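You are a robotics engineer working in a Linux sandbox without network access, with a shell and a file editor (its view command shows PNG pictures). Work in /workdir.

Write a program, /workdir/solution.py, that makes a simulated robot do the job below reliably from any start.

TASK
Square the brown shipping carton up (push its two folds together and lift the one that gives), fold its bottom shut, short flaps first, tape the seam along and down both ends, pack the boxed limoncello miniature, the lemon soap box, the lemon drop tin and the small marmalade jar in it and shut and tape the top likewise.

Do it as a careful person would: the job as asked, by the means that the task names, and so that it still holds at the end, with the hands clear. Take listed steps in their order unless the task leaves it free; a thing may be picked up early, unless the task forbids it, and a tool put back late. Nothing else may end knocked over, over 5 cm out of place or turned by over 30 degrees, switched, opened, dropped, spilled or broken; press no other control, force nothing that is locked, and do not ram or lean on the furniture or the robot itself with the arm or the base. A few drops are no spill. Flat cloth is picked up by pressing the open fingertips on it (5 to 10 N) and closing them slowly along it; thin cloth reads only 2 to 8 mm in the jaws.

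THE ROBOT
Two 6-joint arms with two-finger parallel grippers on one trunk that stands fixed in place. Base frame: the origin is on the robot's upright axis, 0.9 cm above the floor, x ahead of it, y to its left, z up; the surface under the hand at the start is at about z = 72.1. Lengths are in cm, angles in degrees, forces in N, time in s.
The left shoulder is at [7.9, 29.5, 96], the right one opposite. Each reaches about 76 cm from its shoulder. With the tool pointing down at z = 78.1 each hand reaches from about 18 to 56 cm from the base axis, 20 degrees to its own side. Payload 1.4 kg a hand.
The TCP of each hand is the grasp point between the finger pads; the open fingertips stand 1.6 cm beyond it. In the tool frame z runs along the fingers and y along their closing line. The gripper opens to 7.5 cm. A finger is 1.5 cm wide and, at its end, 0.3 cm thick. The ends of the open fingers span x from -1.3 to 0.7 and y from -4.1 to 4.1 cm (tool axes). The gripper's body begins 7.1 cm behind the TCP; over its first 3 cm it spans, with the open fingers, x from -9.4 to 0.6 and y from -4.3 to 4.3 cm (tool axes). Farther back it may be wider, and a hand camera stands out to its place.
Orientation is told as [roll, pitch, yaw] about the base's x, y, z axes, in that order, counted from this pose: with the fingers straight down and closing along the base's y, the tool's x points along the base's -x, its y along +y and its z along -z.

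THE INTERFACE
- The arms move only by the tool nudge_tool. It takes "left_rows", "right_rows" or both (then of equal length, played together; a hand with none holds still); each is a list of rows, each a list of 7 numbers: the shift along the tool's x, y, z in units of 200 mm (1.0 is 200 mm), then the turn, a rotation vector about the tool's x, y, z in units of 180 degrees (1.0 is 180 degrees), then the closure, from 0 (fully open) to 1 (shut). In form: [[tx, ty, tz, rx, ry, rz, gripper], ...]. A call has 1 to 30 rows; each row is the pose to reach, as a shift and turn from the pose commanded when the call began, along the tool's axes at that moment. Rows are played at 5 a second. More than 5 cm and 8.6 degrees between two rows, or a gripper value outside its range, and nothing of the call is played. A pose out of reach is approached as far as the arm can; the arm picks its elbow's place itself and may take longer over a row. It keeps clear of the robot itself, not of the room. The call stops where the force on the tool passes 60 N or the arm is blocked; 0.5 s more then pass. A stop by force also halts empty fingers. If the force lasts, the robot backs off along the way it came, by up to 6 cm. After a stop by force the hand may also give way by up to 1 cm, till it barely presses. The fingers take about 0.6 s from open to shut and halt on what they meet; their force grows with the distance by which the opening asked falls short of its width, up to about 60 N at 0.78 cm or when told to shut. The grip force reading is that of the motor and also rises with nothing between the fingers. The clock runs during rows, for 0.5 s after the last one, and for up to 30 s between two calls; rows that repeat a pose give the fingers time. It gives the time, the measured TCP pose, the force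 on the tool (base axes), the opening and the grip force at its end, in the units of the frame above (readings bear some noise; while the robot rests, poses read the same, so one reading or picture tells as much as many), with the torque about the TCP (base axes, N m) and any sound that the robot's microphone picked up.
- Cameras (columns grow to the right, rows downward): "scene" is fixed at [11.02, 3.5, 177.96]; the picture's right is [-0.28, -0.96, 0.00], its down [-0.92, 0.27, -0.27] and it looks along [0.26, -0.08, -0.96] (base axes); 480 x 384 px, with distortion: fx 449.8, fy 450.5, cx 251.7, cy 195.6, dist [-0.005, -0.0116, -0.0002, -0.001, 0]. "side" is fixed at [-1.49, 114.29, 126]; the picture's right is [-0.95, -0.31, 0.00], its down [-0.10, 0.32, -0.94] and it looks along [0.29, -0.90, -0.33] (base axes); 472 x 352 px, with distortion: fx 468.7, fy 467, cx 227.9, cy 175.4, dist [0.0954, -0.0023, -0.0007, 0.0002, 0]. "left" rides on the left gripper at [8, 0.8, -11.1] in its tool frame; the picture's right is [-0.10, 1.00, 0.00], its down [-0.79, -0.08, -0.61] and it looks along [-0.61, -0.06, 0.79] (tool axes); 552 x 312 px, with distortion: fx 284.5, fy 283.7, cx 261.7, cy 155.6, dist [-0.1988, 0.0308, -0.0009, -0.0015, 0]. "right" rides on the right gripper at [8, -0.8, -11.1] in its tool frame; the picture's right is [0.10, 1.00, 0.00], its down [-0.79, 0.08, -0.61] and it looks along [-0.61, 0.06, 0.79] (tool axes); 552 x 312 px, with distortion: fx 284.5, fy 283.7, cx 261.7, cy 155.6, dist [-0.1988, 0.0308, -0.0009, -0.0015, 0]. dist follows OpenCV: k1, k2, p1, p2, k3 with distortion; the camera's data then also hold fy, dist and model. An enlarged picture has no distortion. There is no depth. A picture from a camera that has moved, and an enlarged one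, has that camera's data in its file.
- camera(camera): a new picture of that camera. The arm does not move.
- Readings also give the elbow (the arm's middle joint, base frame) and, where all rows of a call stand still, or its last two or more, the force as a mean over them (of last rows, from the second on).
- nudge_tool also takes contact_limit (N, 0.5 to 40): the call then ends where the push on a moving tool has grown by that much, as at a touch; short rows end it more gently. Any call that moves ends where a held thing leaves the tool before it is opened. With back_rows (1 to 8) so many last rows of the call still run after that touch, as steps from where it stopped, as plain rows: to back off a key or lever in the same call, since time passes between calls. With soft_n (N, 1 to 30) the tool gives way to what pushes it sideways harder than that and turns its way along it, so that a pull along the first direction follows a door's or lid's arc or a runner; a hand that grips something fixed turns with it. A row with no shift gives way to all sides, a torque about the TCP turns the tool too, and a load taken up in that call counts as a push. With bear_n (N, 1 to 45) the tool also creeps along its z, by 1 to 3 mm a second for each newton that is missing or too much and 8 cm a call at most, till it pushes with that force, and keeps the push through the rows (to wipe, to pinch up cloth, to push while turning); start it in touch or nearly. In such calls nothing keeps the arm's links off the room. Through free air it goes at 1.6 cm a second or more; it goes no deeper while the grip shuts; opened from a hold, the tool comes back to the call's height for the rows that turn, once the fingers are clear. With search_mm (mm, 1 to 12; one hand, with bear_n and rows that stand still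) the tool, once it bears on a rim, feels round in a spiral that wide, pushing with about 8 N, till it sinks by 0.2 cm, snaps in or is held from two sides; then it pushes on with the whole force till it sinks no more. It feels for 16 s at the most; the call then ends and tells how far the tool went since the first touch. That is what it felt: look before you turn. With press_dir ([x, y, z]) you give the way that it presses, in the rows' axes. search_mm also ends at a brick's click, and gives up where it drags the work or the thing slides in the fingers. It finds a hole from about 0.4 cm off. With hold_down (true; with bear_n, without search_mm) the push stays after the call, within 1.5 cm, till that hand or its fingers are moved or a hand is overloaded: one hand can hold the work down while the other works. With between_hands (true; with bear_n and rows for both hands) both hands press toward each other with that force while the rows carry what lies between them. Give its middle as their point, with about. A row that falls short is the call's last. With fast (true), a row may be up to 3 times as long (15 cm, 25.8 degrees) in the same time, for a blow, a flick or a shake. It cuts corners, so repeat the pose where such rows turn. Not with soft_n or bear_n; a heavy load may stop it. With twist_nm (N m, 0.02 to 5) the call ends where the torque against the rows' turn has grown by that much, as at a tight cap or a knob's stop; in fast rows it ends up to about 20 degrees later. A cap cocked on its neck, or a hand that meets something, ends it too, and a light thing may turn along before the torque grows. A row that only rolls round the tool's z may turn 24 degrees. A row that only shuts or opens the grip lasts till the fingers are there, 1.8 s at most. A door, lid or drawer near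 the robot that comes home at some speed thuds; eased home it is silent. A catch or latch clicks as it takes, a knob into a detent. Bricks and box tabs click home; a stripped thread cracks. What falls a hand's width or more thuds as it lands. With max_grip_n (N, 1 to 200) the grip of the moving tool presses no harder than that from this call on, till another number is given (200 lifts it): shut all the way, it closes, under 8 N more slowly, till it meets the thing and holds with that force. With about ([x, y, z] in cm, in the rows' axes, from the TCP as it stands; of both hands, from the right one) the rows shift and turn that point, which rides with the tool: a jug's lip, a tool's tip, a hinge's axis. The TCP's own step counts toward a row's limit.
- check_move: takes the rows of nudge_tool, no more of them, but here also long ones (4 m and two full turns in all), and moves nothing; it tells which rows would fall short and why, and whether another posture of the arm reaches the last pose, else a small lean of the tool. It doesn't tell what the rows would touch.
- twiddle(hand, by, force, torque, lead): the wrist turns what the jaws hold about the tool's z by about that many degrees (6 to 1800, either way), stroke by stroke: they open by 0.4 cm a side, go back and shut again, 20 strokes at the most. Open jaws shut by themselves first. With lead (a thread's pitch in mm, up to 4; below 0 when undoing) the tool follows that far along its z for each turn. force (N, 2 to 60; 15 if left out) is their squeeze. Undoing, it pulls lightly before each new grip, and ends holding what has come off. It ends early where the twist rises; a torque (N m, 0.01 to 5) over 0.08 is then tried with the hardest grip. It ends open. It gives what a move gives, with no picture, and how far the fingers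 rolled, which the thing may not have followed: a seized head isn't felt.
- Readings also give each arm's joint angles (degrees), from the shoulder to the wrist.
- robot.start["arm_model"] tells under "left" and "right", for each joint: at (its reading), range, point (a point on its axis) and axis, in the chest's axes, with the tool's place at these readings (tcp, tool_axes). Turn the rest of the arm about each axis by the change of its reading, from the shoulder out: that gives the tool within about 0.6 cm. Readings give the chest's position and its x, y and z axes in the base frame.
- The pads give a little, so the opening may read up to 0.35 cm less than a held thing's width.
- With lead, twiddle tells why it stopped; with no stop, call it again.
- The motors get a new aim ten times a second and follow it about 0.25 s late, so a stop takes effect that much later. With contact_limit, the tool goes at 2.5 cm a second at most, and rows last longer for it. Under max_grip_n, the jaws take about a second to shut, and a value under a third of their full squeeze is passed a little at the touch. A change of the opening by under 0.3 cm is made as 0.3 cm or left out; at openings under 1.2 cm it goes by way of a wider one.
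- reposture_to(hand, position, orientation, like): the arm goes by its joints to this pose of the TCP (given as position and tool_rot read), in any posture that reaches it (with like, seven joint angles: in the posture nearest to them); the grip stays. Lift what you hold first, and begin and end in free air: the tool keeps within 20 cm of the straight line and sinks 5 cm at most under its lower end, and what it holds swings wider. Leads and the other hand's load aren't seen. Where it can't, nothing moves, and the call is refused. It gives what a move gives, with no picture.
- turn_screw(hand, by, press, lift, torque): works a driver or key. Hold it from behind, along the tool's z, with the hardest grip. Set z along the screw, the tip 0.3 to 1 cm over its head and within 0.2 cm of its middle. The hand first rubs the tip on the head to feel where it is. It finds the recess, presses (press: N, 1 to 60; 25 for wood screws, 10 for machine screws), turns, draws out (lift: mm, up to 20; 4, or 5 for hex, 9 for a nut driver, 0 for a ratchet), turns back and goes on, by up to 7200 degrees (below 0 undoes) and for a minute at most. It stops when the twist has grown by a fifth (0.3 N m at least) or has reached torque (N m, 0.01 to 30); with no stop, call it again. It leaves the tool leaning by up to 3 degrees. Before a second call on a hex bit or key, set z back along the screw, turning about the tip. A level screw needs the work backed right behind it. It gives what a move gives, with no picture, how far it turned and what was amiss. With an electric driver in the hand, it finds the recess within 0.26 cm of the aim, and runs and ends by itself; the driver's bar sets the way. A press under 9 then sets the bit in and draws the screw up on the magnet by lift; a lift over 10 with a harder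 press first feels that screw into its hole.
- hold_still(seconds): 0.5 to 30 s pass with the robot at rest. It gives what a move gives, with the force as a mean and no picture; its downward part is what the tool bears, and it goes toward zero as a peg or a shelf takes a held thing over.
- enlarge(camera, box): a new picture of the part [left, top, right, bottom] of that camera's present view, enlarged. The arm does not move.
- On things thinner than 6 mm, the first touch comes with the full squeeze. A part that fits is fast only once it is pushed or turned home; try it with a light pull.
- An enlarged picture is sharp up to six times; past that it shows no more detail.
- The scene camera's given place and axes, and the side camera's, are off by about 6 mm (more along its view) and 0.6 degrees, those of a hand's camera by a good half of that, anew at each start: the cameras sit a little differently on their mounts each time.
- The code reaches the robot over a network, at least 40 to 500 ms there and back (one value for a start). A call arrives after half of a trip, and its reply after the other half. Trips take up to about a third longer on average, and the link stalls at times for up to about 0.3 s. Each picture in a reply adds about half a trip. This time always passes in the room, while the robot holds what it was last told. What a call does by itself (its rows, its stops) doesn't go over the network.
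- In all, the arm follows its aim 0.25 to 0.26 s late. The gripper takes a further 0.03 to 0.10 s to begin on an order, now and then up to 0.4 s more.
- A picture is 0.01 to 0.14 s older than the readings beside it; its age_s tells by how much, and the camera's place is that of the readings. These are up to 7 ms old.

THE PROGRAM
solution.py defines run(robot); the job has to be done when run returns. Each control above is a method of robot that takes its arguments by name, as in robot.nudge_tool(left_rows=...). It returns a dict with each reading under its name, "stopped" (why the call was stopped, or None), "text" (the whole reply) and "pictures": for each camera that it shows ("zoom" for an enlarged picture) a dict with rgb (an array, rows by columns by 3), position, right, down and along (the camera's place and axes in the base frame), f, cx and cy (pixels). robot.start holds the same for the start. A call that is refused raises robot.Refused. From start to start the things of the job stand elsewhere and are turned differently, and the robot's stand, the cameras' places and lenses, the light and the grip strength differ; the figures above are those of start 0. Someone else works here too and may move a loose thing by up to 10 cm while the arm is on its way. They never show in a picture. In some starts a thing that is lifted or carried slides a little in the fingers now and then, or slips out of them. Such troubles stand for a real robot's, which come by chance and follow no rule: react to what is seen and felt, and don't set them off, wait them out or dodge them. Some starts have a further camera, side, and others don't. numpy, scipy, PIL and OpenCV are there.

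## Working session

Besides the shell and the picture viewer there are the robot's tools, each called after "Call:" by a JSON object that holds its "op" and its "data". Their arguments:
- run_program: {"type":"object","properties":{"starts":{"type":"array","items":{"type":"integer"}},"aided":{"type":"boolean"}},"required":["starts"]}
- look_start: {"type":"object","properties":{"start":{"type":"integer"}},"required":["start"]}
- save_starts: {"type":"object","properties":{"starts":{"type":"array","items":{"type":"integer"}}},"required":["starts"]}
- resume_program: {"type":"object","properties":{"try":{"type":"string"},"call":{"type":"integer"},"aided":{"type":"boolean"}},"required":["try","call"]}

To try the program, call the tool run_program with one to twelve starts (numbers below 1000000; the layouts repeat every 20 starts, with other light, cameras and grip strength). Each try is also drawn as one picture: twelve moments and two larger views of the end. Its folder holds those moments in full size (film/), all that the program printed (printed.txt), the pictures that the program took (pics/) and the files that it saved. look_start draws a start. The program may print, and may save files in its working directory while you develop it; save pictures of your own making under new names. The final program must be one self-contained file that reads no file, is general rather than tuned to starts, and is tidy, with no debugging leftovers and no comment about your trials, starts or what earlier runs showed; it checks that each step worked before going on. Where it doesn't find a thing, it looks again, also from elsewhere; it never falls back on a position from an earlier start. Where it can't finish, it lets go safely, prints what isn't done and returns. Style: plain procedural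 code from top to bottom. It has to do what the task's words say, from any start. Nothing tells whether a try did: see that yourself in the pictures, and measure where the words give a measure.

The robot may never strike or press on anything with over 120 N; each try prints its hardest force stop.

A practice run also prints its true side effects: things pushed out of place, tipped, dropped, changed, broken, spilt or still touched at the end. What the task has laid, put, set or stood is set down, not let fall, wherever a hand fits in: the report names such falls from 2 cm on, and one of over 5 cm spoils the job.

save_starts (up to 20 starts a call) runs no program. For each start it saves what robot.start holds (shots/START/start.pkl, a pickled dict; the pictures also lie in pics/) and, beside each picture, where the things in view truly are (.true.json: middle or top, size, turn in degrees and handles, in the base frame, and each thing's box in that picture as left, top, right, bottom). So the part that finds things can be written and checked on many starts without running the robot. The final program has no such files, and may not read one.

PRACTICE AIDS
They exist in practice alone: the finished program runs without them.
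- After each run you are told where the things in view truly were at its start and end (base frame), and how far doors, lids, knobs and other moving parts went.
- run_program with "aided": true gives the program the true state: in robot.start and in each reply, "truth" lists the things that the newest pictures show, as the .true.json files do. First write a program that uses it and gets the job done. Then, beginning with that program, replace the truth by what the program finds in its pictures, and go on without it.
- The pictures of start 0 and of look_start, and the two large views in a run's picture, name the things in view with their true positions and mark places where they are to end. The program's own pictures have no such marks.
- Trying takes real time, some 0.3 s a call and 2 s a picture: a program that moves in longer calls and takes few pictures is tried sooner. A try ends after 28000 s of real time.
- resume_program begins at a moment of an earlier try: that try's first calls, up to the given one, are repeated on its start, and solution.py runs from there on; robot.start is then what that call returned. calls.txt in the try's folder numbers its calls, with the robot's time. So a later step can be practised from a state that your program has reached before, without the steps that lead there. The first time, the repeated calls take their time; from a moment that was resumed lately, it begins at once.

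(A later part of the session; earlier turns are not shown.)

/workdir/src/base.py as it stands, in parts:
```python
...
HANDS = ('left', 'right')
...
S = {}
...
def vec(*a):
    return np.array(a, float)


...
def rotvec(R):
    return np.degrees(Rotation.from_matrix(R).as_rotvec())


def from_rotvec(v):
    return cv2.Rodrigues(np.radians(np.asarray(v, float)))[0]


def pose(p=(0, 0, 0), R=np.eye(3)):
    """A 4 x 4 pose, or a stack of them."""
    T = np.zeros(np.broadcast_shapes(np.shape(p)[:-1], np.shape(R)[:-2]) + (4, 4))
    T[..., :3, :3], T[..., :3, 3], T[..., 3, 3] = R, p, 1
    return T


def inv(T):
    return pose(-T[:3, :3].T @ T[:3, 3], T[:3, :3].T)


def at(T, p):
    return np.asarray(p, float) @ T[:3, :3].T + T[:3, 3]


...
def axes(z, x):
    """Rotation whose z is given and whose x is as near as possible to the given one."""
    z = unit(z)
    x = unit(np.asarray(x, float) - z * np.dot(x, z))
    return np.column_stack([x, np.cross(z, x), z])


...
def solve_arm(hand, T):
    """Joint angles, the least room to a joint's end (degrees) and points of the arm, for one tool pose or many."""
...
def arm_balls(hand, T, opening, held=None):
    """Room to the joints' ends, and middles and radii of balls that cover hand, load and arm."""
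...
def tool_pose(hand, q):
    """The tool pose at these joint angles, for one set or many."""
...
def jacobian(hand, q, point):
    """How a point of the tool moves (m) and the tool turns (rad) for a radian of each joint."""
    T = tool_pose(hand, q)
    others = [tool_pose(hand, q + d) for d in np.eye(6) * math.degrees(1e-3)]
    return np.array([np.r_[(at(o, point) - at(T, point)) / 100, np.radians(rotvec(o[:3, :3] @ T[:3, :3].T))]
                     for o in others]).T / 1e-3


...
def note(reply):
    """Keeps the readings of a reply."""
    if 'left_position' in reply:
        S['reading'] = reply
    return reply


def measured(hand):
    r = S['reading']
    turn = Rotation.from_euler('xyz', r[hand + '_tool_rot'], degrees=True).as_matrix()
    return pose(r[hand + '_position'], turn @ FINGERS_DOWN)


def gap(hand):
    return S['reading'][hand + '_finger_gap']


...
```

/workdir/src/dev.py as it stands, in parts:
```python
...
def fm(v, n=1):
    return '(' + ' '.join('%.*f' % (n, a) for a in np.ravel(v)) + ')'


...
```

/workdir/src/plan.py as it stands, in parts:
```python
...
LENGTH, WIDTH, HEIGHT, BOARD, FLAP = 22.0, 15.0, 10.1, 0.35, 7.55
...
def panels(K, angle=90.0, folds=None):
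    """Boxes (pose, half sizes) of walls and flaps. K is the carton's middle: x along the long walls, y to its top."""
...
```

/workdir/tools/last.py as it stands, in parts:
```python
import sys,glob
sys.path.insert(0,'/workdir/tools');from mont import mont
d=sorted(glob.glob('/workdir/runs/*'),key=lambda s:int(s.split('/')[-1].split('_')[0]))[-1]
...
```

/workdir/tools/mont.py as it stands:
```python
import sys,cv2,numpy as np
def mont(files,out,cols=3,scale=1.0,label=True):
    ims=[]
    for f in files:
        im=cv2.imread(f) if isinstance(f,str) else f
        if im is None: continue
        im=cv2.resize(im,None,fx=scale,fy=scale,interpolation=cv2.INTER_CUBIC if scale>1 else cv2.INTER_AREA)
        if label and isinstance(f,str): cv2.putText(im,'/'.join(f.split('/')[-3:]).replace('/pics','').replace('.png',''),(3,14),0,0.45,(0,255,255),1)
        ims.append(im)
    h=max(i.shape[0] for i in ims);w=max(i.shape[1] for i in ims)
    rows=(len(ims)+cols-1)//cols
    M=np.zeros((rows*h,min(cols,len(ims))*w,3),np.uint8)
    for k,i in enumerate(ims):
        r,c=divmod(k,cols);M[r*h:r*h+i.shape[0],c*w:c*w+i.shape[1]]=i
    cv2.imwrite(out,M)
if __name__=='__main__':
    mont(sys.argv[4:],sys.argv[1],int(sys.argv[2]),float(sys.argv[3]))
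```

View /workdir/view/a.png

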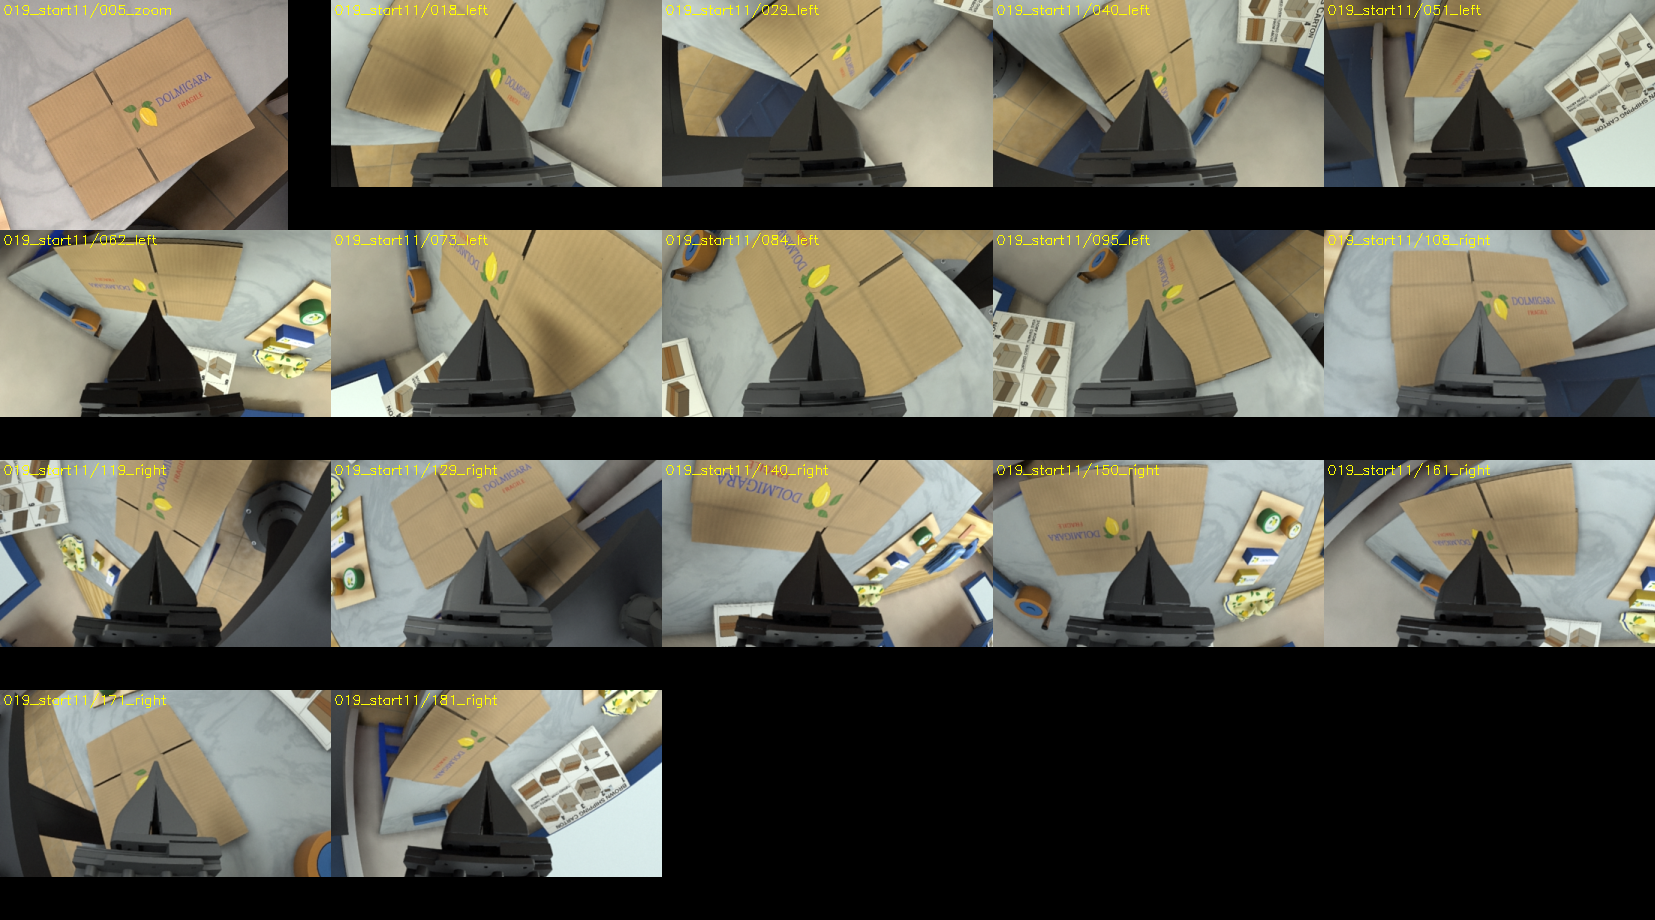

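```bash
cd /workdir; cat > src/see.py <<'E'
# ---------------------------------------------------------------- pictures

def project(view, points, camera=None):
    """Pixels and depths of points."""
    p = at(inv(view['pose'] if camera is None else camera), points)
    depth = np.maximum(p[..., 2], 0.5)
    x, y = np.clip(p[..., 0] / depth, -2.5, 2.5), np.clip(p[..., 1] / depth, -2.5, 2.5)
    k1, k2, p1, p2, k3 = view['dist']
    r = x * x + y * y
    gain = 1 + np.polyval([k3, k2, k1, 0], np.minimum(r, 2.5))
    bent = np.stack([x * gain + 2 * p1 * x * y + p2 * (r + 2 * x * x), y * gain + p1 * (r + 2 * y * y) + 2 * p2 * x * y], -1)
    return bent * view['focal'] + view['centre'], p[..., 2]


def sample(image, pixels, outside=0):
    pixels = np.asarray(pixels, np.float32)
    grid = pixels.reshape(-1, 1, 2) if pixels.ndim < 3 else pixels
    found = cv2.remap(np.asarray(image, np.float32), grid, None, cv2.INTER_LINEAR, borderValue=(outside,) * 3)
    return found.reshape(pixels.shape[:-1] + image.shape[2:])


CUBE = np.array([(x, y, z) for x in (-1, 1) for y in (-1, 1) for z in (-1, 1)], float)
STAR = np.vstack([np.eye(3), -np.eye(3), CUBE / math.sqrt(3)])
ROBOT_PARTS = (range(0, 24, 2), range(1, 24, 2), range(24, 36), range(36, 39), [39], range(-13, -9), range(-10, -3), range(-4, 0), [-1, 34])


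def paint(mask, view, points):
    """Marks the outline of these points in a mask."""
    pixels, depth = project(view, points)
    if (depth > 2.5).sum() > 2:
        cv2.fillConvexPoly(mask, cv2.convexHull(pixels[depth > 2.5].round().astype(np.int32)), 1)
    return mask


def view_of(picture, owner=None):
    """A picture with its camera, its warmth and brightness, and a mask of where the robot shows in it."""
    rgb = np.asarray(picture['rgb'], np.float32)
    view = {'pose': pose(picture['position'], axes(picture['along'], picture['right'])), 'rgb': rgb,
            'focal': vec(picture['f'], picture.get('fy') or picture['f']), 'centre': vec(picture['cx'], picture['cy']),
            'dist': vec(*picture['dist']) if picture.get('dist') is not None else np.zeros(5)}
    soft = np.log(cv2.GaussianBlur(rgb, (0, 0), 0.6) + 8)
    view['warmth'], view['light'] = soft[..., 0] - soft[..., 2], soft[..., :2].mean(-1)
    view['hidden'] = np.zeros(rgb.shape[:2], np.uint8)
    for hand in HANDS:
        _, middles, radii = arm_balls(hand, measured(hand), gap(hand))
        for part in ROBOT_PARTS[:3] if hand == owner else ROBOT_PARTS:
            grown = radii[part] + (0.45 if hand == owner else 1.0)
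            paint(view['hidden'], view, (middles[part, None] + STAR * grown[:, None, None]).reshape(-1, 3))
    return view


# ---------------------------------------------------------------- fitting boxes to pictures

def cast(eye, targets, boxes):
    """For rays from the eye through the targets: the share of the way to the first hit, and the box and face axis hit."""
    share, which, face = np.full(len(targets), np.inf), np.full(len(targets), -1), np.zeros(len(targets), int)
    for i, (T, half) in enumerate(boxes):
        start, way = at(inv(T), eye), (targets - eye) @ T[:3, :3] + 1e-9
        a, b = (-half - start) / way, (half - start) / way
        enter = np.minimum(a, b)
        hit = (enter.max(1) < np.maximum(a, b).min(1)) & (enter.max(1) < share) & (enter.max(1) > 0)
        share[hit], which[hit], face[hit] = enter.max(1)[hit], i, enter.argmax(1)[hit]
    return share, which, face


def edge_marks(view, camera, boxes):
    """Points on the visible edges of card panels: box, own place, normal in the picture and weights of the three cues."""
    which, local, along = [], [], []
    for i, (T, half) in enumerate(boxes):
        for axis in (0, 1):
            steps = np.linspace(0.4 - half[axis], half[axis] - 0.4, int(2.5 * half[axis]))
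            for corner in CUBE[CUBE[:, axis] > 0] * half * (1 - np.eye(3)[axis]):
                local.append(corner + np.outer(steps, np.eye(3)[axis]))
                which += [i] * len(steps)
                along += [T[:3, axis]] * len(steps)
    which, local, along = np.array(which), np.vstack(local), np.array(along)
    points, eye = mark_places(boxes, which, local), camera[:3, 3]
    pixels, depth = project(view, points, camera)
    aside = np.cross(along, points - eye)
    aside *= (0.6 * depth / view['focal'][0] / np.linalg.norm(aside, axis=1))[:, None]
    normal = project(view, points + aside, camera)[0] - pixels
    normal /= np.linalg.norm(normal, axis=1)[:, None] + 1e-9
    (_, box_a, face_a), (_, box_b, face_b) = cast(eye, points - aside, boxes), cast(eye, points + aside, boxes)
    facing = np.array([T[:3, 2] for T, _ in boxes])
    inner = (box_a >= 0) & (box_b >= 0)
    outline = (box_b >= 0) * 1.0 - (box_a >= 0)
    cut = inner * ((face_b == 2) * 1.0 - (face_a == 2))
    crease = inner & (face_a == 2) & (face_b == 2) & (np.abs((facing[box_a] * facing[box_b]).sum(1)) < 0.9)
    cues = np.column_stack([outline, cut, crease])
    keep = cues.any(1) & (depth > 3) & (sample(view['hidden'], pixels, 1) == 0) & ((1 - cast(eye, points, boxes)[0]) * depth < 0.05)
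    return which[keep], local[keep], normal[keep], cues[keep]


def mark_places(boxes, which, local):
    T = np.array([box[0] for box in boxes])[which]
    return np.einsum('nij,nj->ni', T[:, :3, :3], local) + T[:, :3, 3]


def edge_scores(view, pixels, normal, cues, reach):
    """How much each place, in half pixels along each mark's normal, looks like its edge (0 to 1)."""
    line = pixels[:, None] + normal[:, None] * np.arange(-reach - 1, reach + 1.1, 0.5)[:, None]
    warmth, light, hidden = sample(view['warmth'], line), sample(view['light'], line), sample(view['hidden'], line, 1) > 0
    warmth, light = (warmth[:, 4:] - warmth[:, :-4]) / 0.12, (light[:, 4:] - light[:, :-4]) / 0.15
    step = np.maximum(cues[:, :1] * warmth + cues[:, 1:2] * light + cues[:, 2:] * np.abs(light), 0)
    return np.where(hidden[:, 4:] | hidden[:, :-4], 0.1, step ** 2 / (1 + step ** 2))


def best_shift(scores, slopes, middle, spread):
    """The change of the unknowns that brings most marks on to edges, by a random search that narrows."""
    dice = np.random.default_rng(0)
    mean, cover, half = middle * 0, np.diag(spread ** 2), scores.shape[1] // 2
    cover *= min(1, (half / 4) ** 2 / np.mean((slopes ** 2) @ spread ** 2))
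    for blur in np.geomspace(half / 5, 1.5, 9):
        table = ndimage.gaussian_filter1d(ndimage.maximum_filter1d(scores, 1 + int(blur), 1), blur / 1.5, 1, mode='constant')
        tries = dice.multivariate_normal(mean, cover, 500)
        place = np.clip(np.round(2 * tries @ slopes.T).astype(int) + half, 0, 2 * half)
        merit = table[np.arange(len(table)), place].mean(1) - 0.004 * (((tries - middle) / spread) ** 2).sum(1)
        elite = tries[np.argsort(-merit)[:50]]
        mean, cover = elite.mean(0), 0.85 * np.atleast_2d(np.cov(elite.T)) + 0.15 * cover
    return mean


def fit_edges(model, guess, spread, views, reaches=(30, 12, 3, 2)):
    """Fits the unknowns of model(x) -> (boxes, cameras); gives them, the share of marks on edges and their information."""
    x, spread = np.array(guess, float), np.array(spread, float)
    for reach in reaches:
        boxes, cameras = model(x)
        marks = [edge_marks(view, camera, boxes) for view, camera in zip(views, cameras)]
        used = [i for i, m in enumerate(marks) if len(m[0]) > 10]
        if not used:
            return x, 0.0, np.diag(spread ** -2)

        def pixels(values):
            boxes, cameras = model(values)
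            return [project(views[i], mark_places(boxes, *marks[i][:2]), cameras[i])[0] for i in used]

        now, normal = pixels(x), np.vstack([marks[i][2] for i in used])
        slopes = np.column_stack([((np.vstack(pixels(x + d)) - np.vstack(now)) * normal).sum(1) for d in np.eye(len(x)) * 0.01]) / 0.01
        scores = np.vstack([edge_scores(views[i], p, *marks[i][2:], reach) for i, p in zip(used, now)])
        if reach > 4:
            x = x + best_shift(scores, slopes, guess - x, spread)
            continue
        sharp = (scores / (1 - scores) + 1e-6) ** 3
        offset = sharp @ np.arange(-reach, reach + 0.1, 0.5) / sharp.sum(1)
        change = 0 * x
        for _ in range(6):
            weight = scores.max(1) ** 2 / (1 + ((offset - slopes @ change) / 0.7) ** 2) ** 2
            information = 0.1 * (slopes.T * weight) @ slopes + np.diag(spread ** -2)
            change = np.linalg.solve(information, 0.1 * slopes.T @ (weight * offset) + (guess - x) / spread ** 2)
        x = x + change
    return x, np.mean((scores.max(1) > 0.4) & (np.abs(offset - slopes @ change) < 1.2)), information
E
cat > tools/lib.py <<'E'
import sys,os
sys.path.insert(0,'/workdir/tools')
from mont import mont
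for _p in os.environ.get('PARTS','base plan see dev').split(): exec(compile(open(f'/workdir/src/{_p}.py').read(),_p,'exec'))
def draw(view,boxes,camera=None,im=None,col=None):
    im=view['rgb'][:,:,::-1].astype(np.uint8).copy() if im is None else im
    camera=view['pose'] if camera is None else camera
    w,l,n,c=edge_marks(view,camera,boxes)
    if len(w):
        for p,k in zip(project(view,mark_places(boxes,w,l),camera)[0],np.abs(c).argmax(1)): cv2.circle(im,tuple((p*8).round().astype(int)),6,col or [(0,0,255),(0,255,0),(255,0,0)][k],-1,cv2.LINE_AA,3)
    cv2.drawContours(im,cv2.findContours(view['hidden'],cv2.RETR_LIST,cv2.CHAIN_APPROX_NONE)[0],-1,(255,255,0),1)
    return im
E
cat > tools/cal1.py <<'E'
from lib import *
import time
res={}
for s in (5,11,15):
    K,out=pickle.load(open(f'runs/019_start{s}/views.pkl','rb')); ims=[]; res[s]=[]
    B=list(panels(K,2).values()); t=time.time()
    for h,p,r in out:
        S['reading']=r; v=view_of(p,h)
        cam=lambda x: v['pose']@pose(x[:3],from_rotvec(x[3:]))
        x,q,I=fit_edges(lambda x:(B,[cam(x)]),np.zeros(6),[1,1,1,3,3,3] if h!='scene' else [.6,.6,1,.6,.6,.6],[v],(45,20,8,3,2))
        res[s].append((h,r,v['pose'],x,q,I)); im=draw(v,B,cam(x)); cv2.putText(im,'%.2f'%q,(5,40),0,1.2,(0,255,255),2); ims.append(im)
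    print(s,time.time()-t,np.round([a[4] for a in res[s]],2))
    print(res[s][0][3],res[s][1][3])
    for h in HANDS: X=np.array([a[3] for a in res[s] if a[0]==h]); print(h,X.mean(0),X.std(0))
    if s==15: mont(ims[1::4],'view/a.png',4,0.8)
pickle.dump(res,open('tools/cal.pkl','wb'))
E
python3 tools/cal1.py
```

```text
5 5.385682106018066 [1.   0.93 0.84 0.86 0.83 0.74 0.73 0.86 0.77 0.96 0.88 0.88 0.86 0.89 0.82 0.92 0.87 0.82 0.82 0.79 0.9  0.94 0.88 0.83 0.87 0.89 0.99 0.96 0.9  0.69 0.85 0.94 0.77 0.94 0.73 0.72 0.86 0.98 0.73
 0.92 0.77 0.87 0.92 0.99 0.87 0.81 0.9  0.93 0.86 0.87]
[ 0.33 -0.17  0.18  0.29  0.54  0.1 ] [ 0.37 -0.19  0.32  0.34  0.51  0.19]
left [-0.08  0.21  0.33 -0.14  1.1  -0.24] [0.18 0.17 0.48 1.74 1.71 0.9 ]
right [ 0.19  0.01 -0.63 -0.03 -0.53  1.68] [0.17 0.23 0.36 0.89 0.92 0.68]
11 5.49355411529541 [0.89 0.88 0.64 0.63 0.87 0.74 0.69 0.71 0.64 0.77 0.8  0.76 0.72 0.56 0.91 0.84 0.93 0.66 0.91 0.64 0.8  0.85 0.82 0.87 0.9  0.81 0.68 0.9  0.87 0.79 0.68 0.72 0.53 0.82 0.75 0.57 0.77 1.   0.92
 0.82 0.78 0.75 0.76 0.86 0.34 0.49 0.71 0.76 0.65 0.75]
[ 0.21 -0.04  0.2   0.07  0.38  0.03] [ 0.24 -0.08  0.57  0.1   0.35  0.11]
left [-0.17  0.09 -0.04 -1.13  2.62 -3.78] [0.27 0.3  0.29 0.6  0.54 0.66]
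right [-0.08  0.17 -0.69 -0.6   1.5  -2.84] [0.23 0.18 0.35 0.51 0.69 0.65]
15 5.660156488418579 [1.   0.95 0.59 0.36 0.63 0.6  0.61 0.62 0.76 0.87 0.67 0.91 0.98 0.73 0.84 0.93 0.88 0.87 0.8  0.9  0.91 0.79 0.97 0.85 0.76 0.89 0.99 1.   0.94 0.99 0.99 0.98 0.91 0.98 1.   0.87 0.99 0.77 0.75
 0.95 0.89 0.99 0.88 0.76 0.9  0.88 0.99 0.83 0.99 0.79]
[ 0.08 -0.11  0.47  0.17  0.08 -0.17] [ 0.01 -0.05  0.42  0.19  0.08 -0.21]
left [ 0.22 -0.18  0.36  1.71 -0.07  0.73] [0.59 0.72 0.64 1.67 3.18 1.91]
right [ 0.19 -0.06  0.21 -0.19  0.15  0.78] [0.15 0.16 0.23 0.49 0.76 0.73]
```

View /workdir/view/a.png

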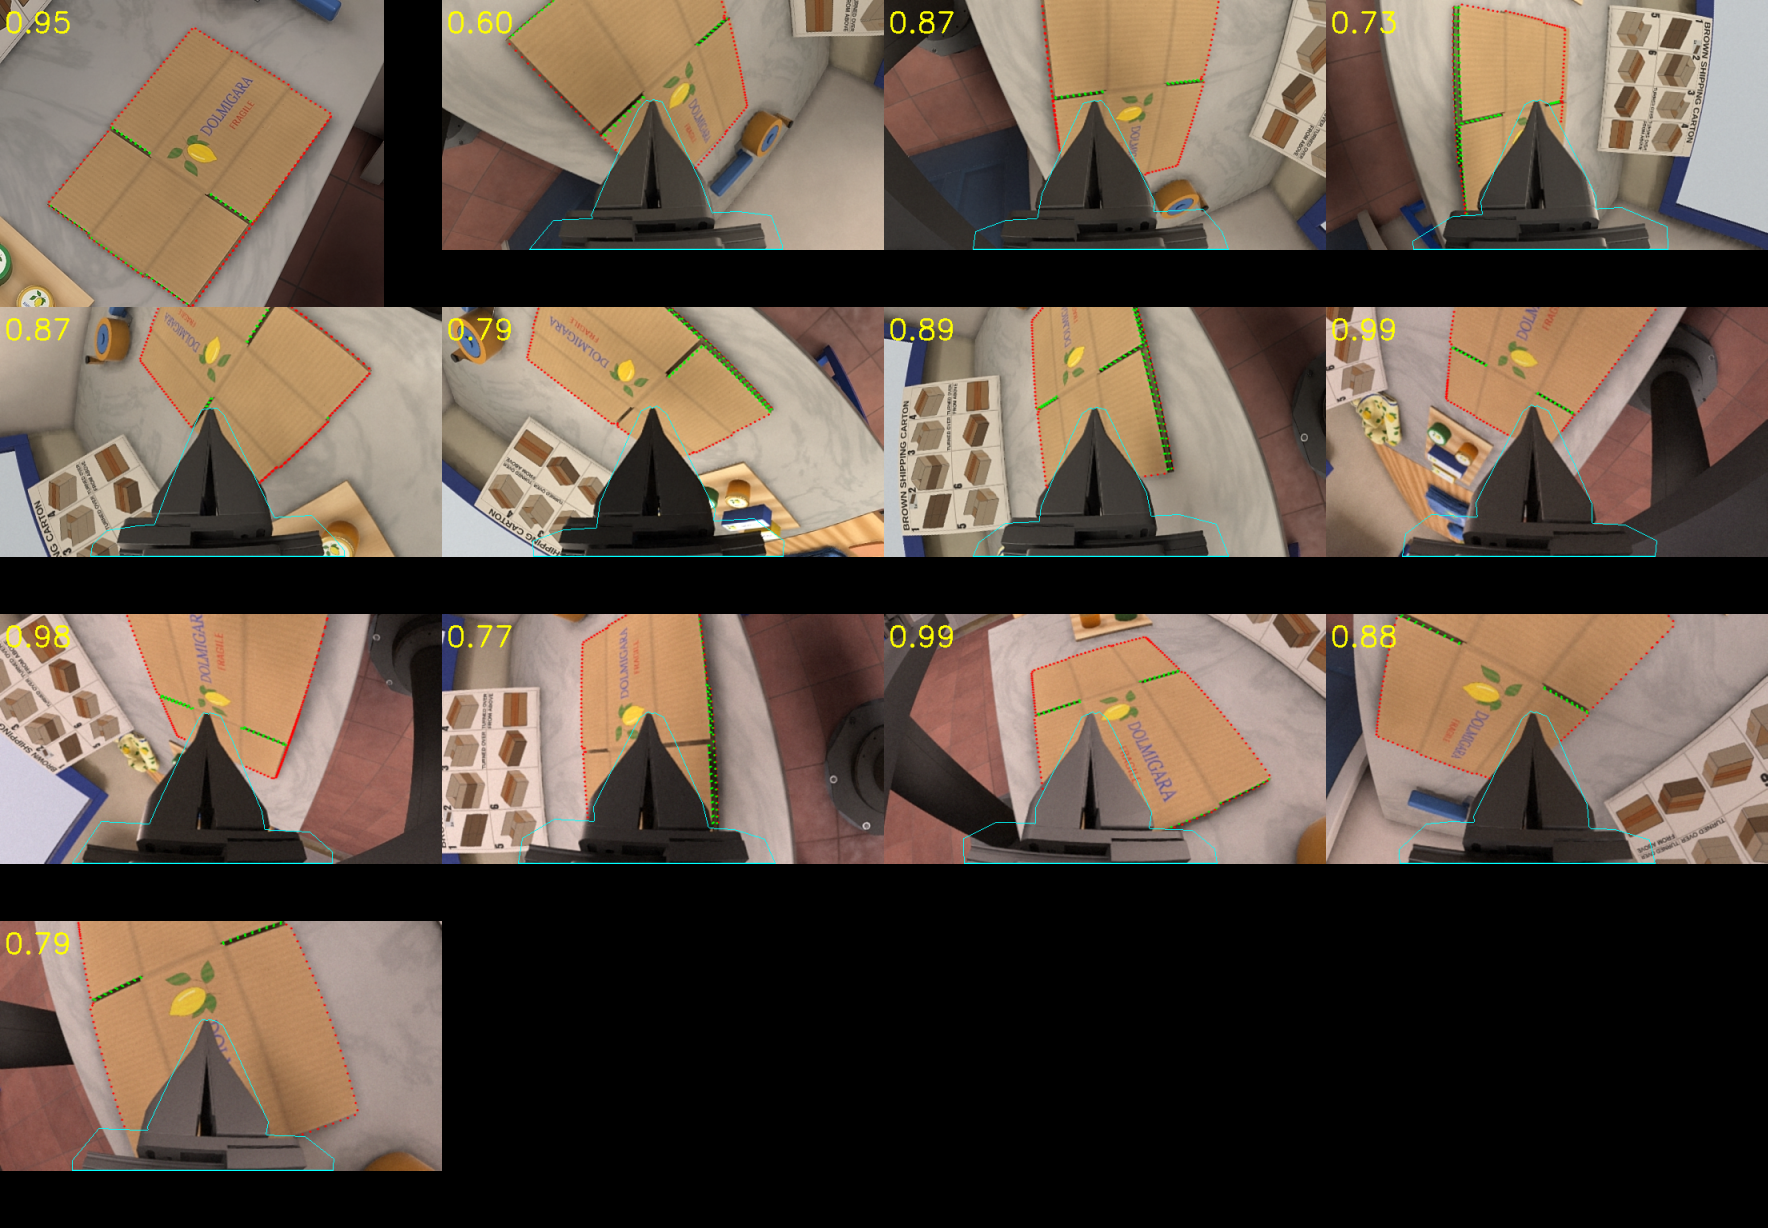

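```bash
cd /workdir; python3 - <<'E'
s=open('src/see.py').read()
s=s.replace("""    outline = (box_b >= 0) * 1.0 - (box_a >= 0)
    cut = inner * ((face_b == 2) * 1.0 - (face_a == 2))
""","""    flap = np.array([abs(half[1] - FLAP / 2) < 0.3 for _, half in boxes] + [False])
    cut = (flap[box_a] & (face_a < 2)) * 1.0 - (flap[box_b] & (face_b < 2))
    outline = ((box_b >= 0) * 1.0 - (box_a >= 0)) * np.where(cut == 0, 1, 0.4)
""").replace("[outline, cut, crease]","[outline, 0.6 * cut, crease]")
open('src/see.py','w').write(s)
E
cat > tools/cal0.py <<'E'
from lib import *
# mean offset of each model edge (cm, along the outward/normal direction), over all good views
acc={}
for s in (5,11,15):
    K,out=pickle.load(open(f'runs/019_start{s}/views.pkl','rb')); P=panels(K,2); B=list(P.values()); names=list(P)
    for h,p,r in out[1:]:
        S['reading']=r; v=view_of(p,h)
        cam=lambda x: v['pose']@pose(x[:3],from_rotvec(x[3:]))
        x,q,I=fit_edges(lambda x:(B,[cam(x)]),np.zeros(6),[1,1,1,3,3,3],[v],(45,20,8,3,2))
        if q<0.75: continue
        w,l,n,c=edge_marks(v,cam(x),B); px=project(v,mark_places(B,w,l),cam(x))[0]; sc=edge_scores(v,px,n,c,3); off=sc.argmax(1)/2-3
        for i in np.flatnonzero(sc.max(1)>0.5):
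            half=B[w[i]][1]; ax=int(abs(abs(l[i,1])-half[1])<1e-6); d=np.eye(3)[ax]*np.sign(l[i,ax])
            g=(project(v,mark_places(B,w[i:i+1],l[i:i+1]+0.1*d),cam(x))[0][0]-px[i])@n[i]/0.1
            if abs(g)>4: acc.setdefault((str(names[w[i]]),'xy'[ax]+'-+'[int(l[i,ax]>0)],'in' if l[i,2]>0 else 'out'),[]).append(off[i]/g)
for k in sorted(acc):
    if len(acc[k])>150: print(*k,len(acc[k]),'%.2f'%np.mean(np.clip(acc[k],-.3,.3)),end=' | ')
K,out=pickle.load(open(f'runs/019_start15/views.pkl','rb'))
ims=[cv2.imread('runs/016_start15/pics/022_left.png')[40:140,130:480],cv2.imread('runs/012_start15/pics/025_zoom.png')[60:300,60:410],cv2.imread('runs/012_start15/pics/010_zoom.png')]
mont([cv2.resize(i,None,fx=f,fy=f,interpolation=cv2.INTER_CUBIC) for i,f in zip(ims,(2,2,1.3))],'view/a.png',3)
E
python3 tools/cal0.py
```

```text
('back', 'bottom') x+ in 340 0.17 | ('back', 'bottom') x+ out 401 0.01 | ('back', 'bottom') x- out 219 0.05 | ('back', 'bottom') y- in 462 0.03 | ('back', 'bottom') y- out 1508 0.03 | ('back', 'top') x+ in 343 0.19 | ('back', 'top') x+ out 417 0.00 | ('back', 'top') x- out 288 -0.01 | ('back', 'top') y+ out 1523 0.01 | ('front', 'bottom') x- out 165 -0.00 | ('front', 'bottom') y- in 1093 -0.02 | ('front', 'bottom') y- out 625 -0.00 | ('front', 'top') x- out 159 -0.01 | ('front', 'top') y+ in 346 -0.02 | ('left', 'bottom') x+ out 398 0.01 | ('left', 'bottom') x- in 186 0.10 | ('left', 'bottom') x- out 207 -0.02 | ('left', 'bottom') y- out 451 -0.01 | ('left', 'top') x+ out 407 -0.02 | ('left', 'top') x- in 170 0.19 | ('left', 'top') x- out 203 0.02 | ('left', 'top') y+ out 671 -0.02 | back x- out 359 0.00 | front x- out 267 -0.01 | left x+ out 402 0.01 | 
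```

View /workdir/view/a.png

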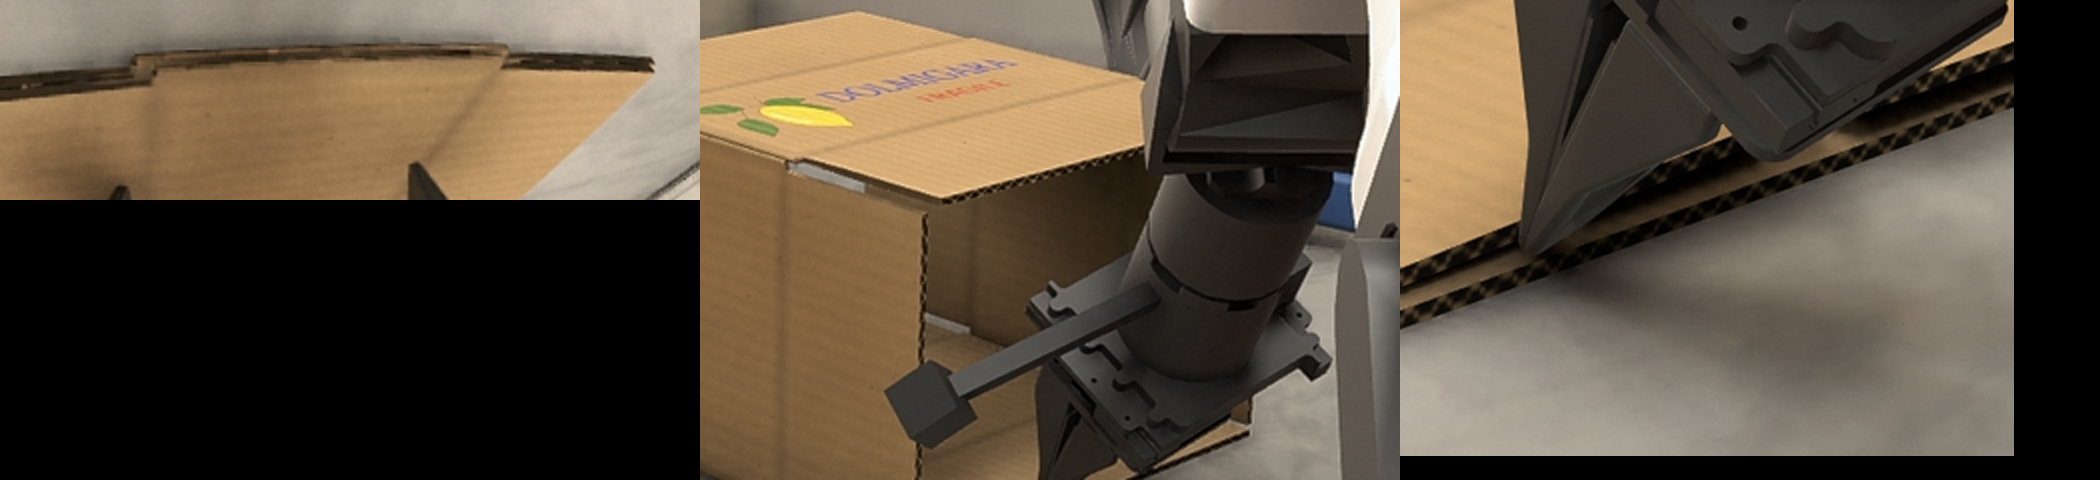

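```bash
cd /workdir; python3 tools/cal1.py >/dev/null; cat > tools/cal2.py <<'E'
from lib import *
res=pickle.load(open('tools/cal.pkl','rb'))
def loads(h,q):
    return np.array([-jacobian(h,a,vec(-3,0,-10))[2] for a in q])
for s in res:
  for h in HANDS:
    D=[a for a in res[s] if a[0]==h and a[4]>0.7]
    M=[];
    for a in D: S['reading']=a[1]; M.append(measured(h))
    M=np.array(M); q=solve_arm(h,M)[0]; mount=[inv(m)@a[2] for m,a in zip(M,D)]; tau=loads(h,q)
    def model(p):
        T=tool_pose(h,q+p[:6]+tau*p[12:18]+np.tanh(tau/0.01)*p[18:24]); out=[]
        for t,m,a in zip(T,mount,D):
            d=inv(a[2])@pose(p[24:27],from_rotvec(p[27:30]))@t@m@pose(p[6:9],from_rotvec(p[9:12])); out.append(np.r_[d[:3,3],rotvec(d[:3,:3])]-a[3])
        return np.array(out)
    for name,sg in (('off',[1e-3]*18),('sag',[3,3,3,10,10,10]+[1e-3]*12),('lash',[3,3,3,10,10,10]+[1e-3]*3+[1]*3+[1e-3]*6)):
        sig=np.r_[[3]*6,[.4]*3,[.4]*3,sg]
        f=lambda p: np.r_[np.concatenate([np.linalg.cholesky(a[5]).T@e for a,e in zip(D,model(p))]),p/sig]
        r=optimize.least_squares(f,np.zeros(30),loss='soft_l1',f_scale=2,x_scale=sig); p=r.x
        print(s,h[0],name,len(D),'cost %.0f'%r.cost,'res',fm(np.median(np.abs(model(p)),0)*1.48,2),'off',fm(p[:6]),'mnt',fm(p[6:12]),*(['sag',fm(p[13:18])] if name!='off' else []),*(['lash',fm(p[21:24])] if name=='lash' else []))
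E
python3 tools/cal2.py
```

```text
5 l off 23 cost 55 res (0.28 0.31 0.09 0.44 0.43 0.36) off (0.3 0.4 -0.5 1.5 2.5 0.9) mnt (-0.0 0.5 0.3 -0.1 0.0 0.0)
5 l sag 23 cost 44 res (0.20 0.29 0.11 0.39 0.36 0.27) off (0.3 -0.2 -0.7 1.5 2.5 0.9) mnt (0.0 0.4 0.4 -0.0 -0.0 -0.0) sag (1.0 0.4 5.9 6.1 -8.8)
5 l lash 23 cost 41 res (0.20 0.35 0.10 0.33 0.28 0.36) off (0.3 -0.2 -0.6 1.3 2.5 0.9) mnt (0.0 0.4 0.4 0.1 -0.0 -0.0) sag (1.0 0.3 5.6 4.5 -0.8) lash (0.2 0.1 -0.3)
5 r off 22 cost 51 res (0.28 0.31 0.24 0.40 0.40 0.26) off (-0.7 -0.4 0.8 -1.4 -1.2 1.2) mnt (-0.0 -0.1 -0.8 -0.0 0.0 0.1)
5 r sag 22 cost 40 res (0.23 0.27 0.14 0.35 0.36 0.26) off (-0.7 -1.5 0.9 -1.3 -1.2 1.2) mnt (-0.0 -0.1 -0.7 0.0 0.1 0.1) sag (2.9 -0.2 3.0 4.0 2.3)
5 r lash 22 cost 34 res (0.24 0.26 0.11 0.32 0.26 0.26) off (-0.7 -1.6 0.8 -1.3 -1.2 1.2) mnt (-0.0 -0.1 -0.7 -0.0 0.1 0.1) sag (3.3 -0.2 0.8 -1.6 0.1) lash (0.1 0.2 0.0)
11 l off 16 cost 48 res (0.68 0.29 0.23 0.45 0.91 0.70) off (0.1 0.2 0.4 -0.9 0.3 5.2) mnt (0.5 0.2 -0.2 -1.0 0.0 -0.2)
11 l sag 16 cost 37 res (0.60 0.38 0.21 0.42 0.95 0.58) off (0.1 -1.5 0.6 -1.3 0.3 5.3) mnt (0.5 0.2 -0.1 -0.7 0.1 -0.2) sag (2.4 1.8 0.6 5.6 -1.3)
11 l lash 16 cost 36 res (0.65 0.37 0.20 0.48 0.98 0.51) off (0.1 -1.6 0.7 -1.4 0.4 5.3) mnt (0.5 0.3 -0.1 -0.7 0.1 -0.1) sag (2.6 1.4 1.0 1.7 0.6) lash (0.1 0.2 -0.1)
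11 r off 13 cost 31 res (0.43 0.23 0.35 0.37 0.72 0.33) off (0.1 -0.6 0.3 -0.4 -0.1 -3.5) mnt (0.4 0.2 -0.7 -0.3 -0.1 -0.3)
11 r sag 13 cost 21 res (0.36 0.28 0.27 0.34 0.56 0.28) off (0.1 -1.4 0.9 -0.5 -0.2 -3.5) mnt (0.4 0.2 -0.7 -0.3 -0.1 -0.2) sag (2.1 -2.3 8.2 -1.6 3.8)
11 r lash 13 cost 20 res (0.37 0.25 0.28 0.33 0.44 0.28) off (0.2 -1.3 0.9 -0.4 -0.2 -3.5) mnt (0.4 0.2 -0.7 -0.3 -0.1 -0.2) sag (2.0 -2.3 6.5 -2.2 0.4) lash (0.1 0.0 0.3)
15 l off 15 cost 99 res (0.52 0.60 0.30 0.71 0.37 0.53) off (-1.6 1.2 -1.1 4.1 -0.9 -1.6) mnt (-0.1 0.1 0.3 0.6 -0.1 0.0)
15 l sag 15 cost 75 res (0.34 0.39 0.28 0.58 0.33 0.55) off (-1.5 1.6 -1.9 3.9 -0.6 -1.5) mnt (-0.1 0.1 0.3 0.7 -0.2 -0.0) sag (-0.7 1.8 7.7 -0.6 0.9)
15 l lash 15 cost 65 res (0.38 0.43 0.29 0.60 0.51 0.68) off (-1.5 1.7 -1.9 3.6 -0.6 -1.5) mnt (-0.1 0.1 0.3 0.7 -0.2 -0.1) sag (-0.9 1.8 8.0 -10.1 -0.1) lash (0.4 0.4 0.1)
15 r off 23 cost 70 res (0.36 0.10 0.22 0.20 0.37 0.29) off (-0.2 -1.0 1.4 -1.6 -0.5 0.6) mnt (0.3 -0.1 0.4 -0.0 0.1 -0.0)
15 r sag 23 cost 33 res (0.35 0.06 0.14 0.15 0.47 0.26) off (-0.2 -2.1 1.6 -1.7 -0.5 0.6) mnt (0.3 -0.1 0.4 0.0 0.1 0.0) sag (2.7 -0.4 0.4 0.9 -0.8)
15 r lash 23 cost 27 res (0.29 0.07 0.12 0.22 0.39 0.28) off (-0.2 -2.2 1.6 -1.6 -0.5 0.6) mnt (0.3 -0.1 0.4 0.0 0.1 0.0) sag (3.0 -0.7 0.2 -3.6 0.6) lash (0.1 0.2 -0.0)
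```

```bash
cd /workdir; cat > tools/tips.py <<'E'
from lib import *
R={};ims=[]
for s in range(20):
    st=pickle.load(open(f'shots/{s}/start.pkl','rb')); S['reading']=st
    for h in HANDS:
        v=view_of(st['pictures'][h],h); C=inv(measured(h))@v['pose']
        for sg in (1,-1):
            p=project(v,vec(0.2,3.85*sg,1.6),C)[0].round().astype(int)
            crop=v['light'][p[1]-30:p[1]+40,p[0]-30:p[0]+30]
            m=crop<(np.percentile(crop[45:],8)+np.median(crop[:25]))/2
            lab,n=ndimage.label(m); k=np.bincount(lab[-1][lab[-1]>0]).argmax() if lab[-1].any() else 0
            ys,xs=np.nonzero(lab==k); t=ys.min()
            if t<2 or np.median(crop[:25])-np.percentile(crop[45:],8)<0.5: continue
            u=vec(xs[ys<=t+1].mean()+p[0]-30,t-0.5+p[1]-30)
            r=optimize.least_squares(lambda a:project(v,vec(a[0],a[1],1.6),C)[0]-u,[0,3.85*sg]).x
            R.setdefault((h,sg),[]).append(r)
            if s<5:
                im=cv2.resize(v['rgb'][p[1]-30:p[1]+40,p[0]-30:p[0]+30,::-1].astype(np.uint8),None,fx=3,fy=3,interpolation=cv2.INTER_CUBIC); cv2.circle(im,tuple(((u-p+30.5)*3).astype(int)),2,(0,0,255),-1); ims.append(im)
for k,a in R.items(): print(k,len(a),np.median(a,0),np.mean(a,0),np.std(a,0))
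mont(ims,'view/a.png',10)
E
python3 tools/tips.py
```

```text
('left', 1) 17 [0.82 3.85] [0.81 3.97] [0.26 0.43]
('left', -1) 18 [ 1.   -3.92] [ 0.97 -3.96] [0.38 0.67]
('right', 1) 20 [0.66 3.8 ] [0.66 3.86] [0.25 0.3 ]
('right', -1) 20 [ 0.71 -3.93] [ 0.74 -3.97] [0.34 0.24]
```

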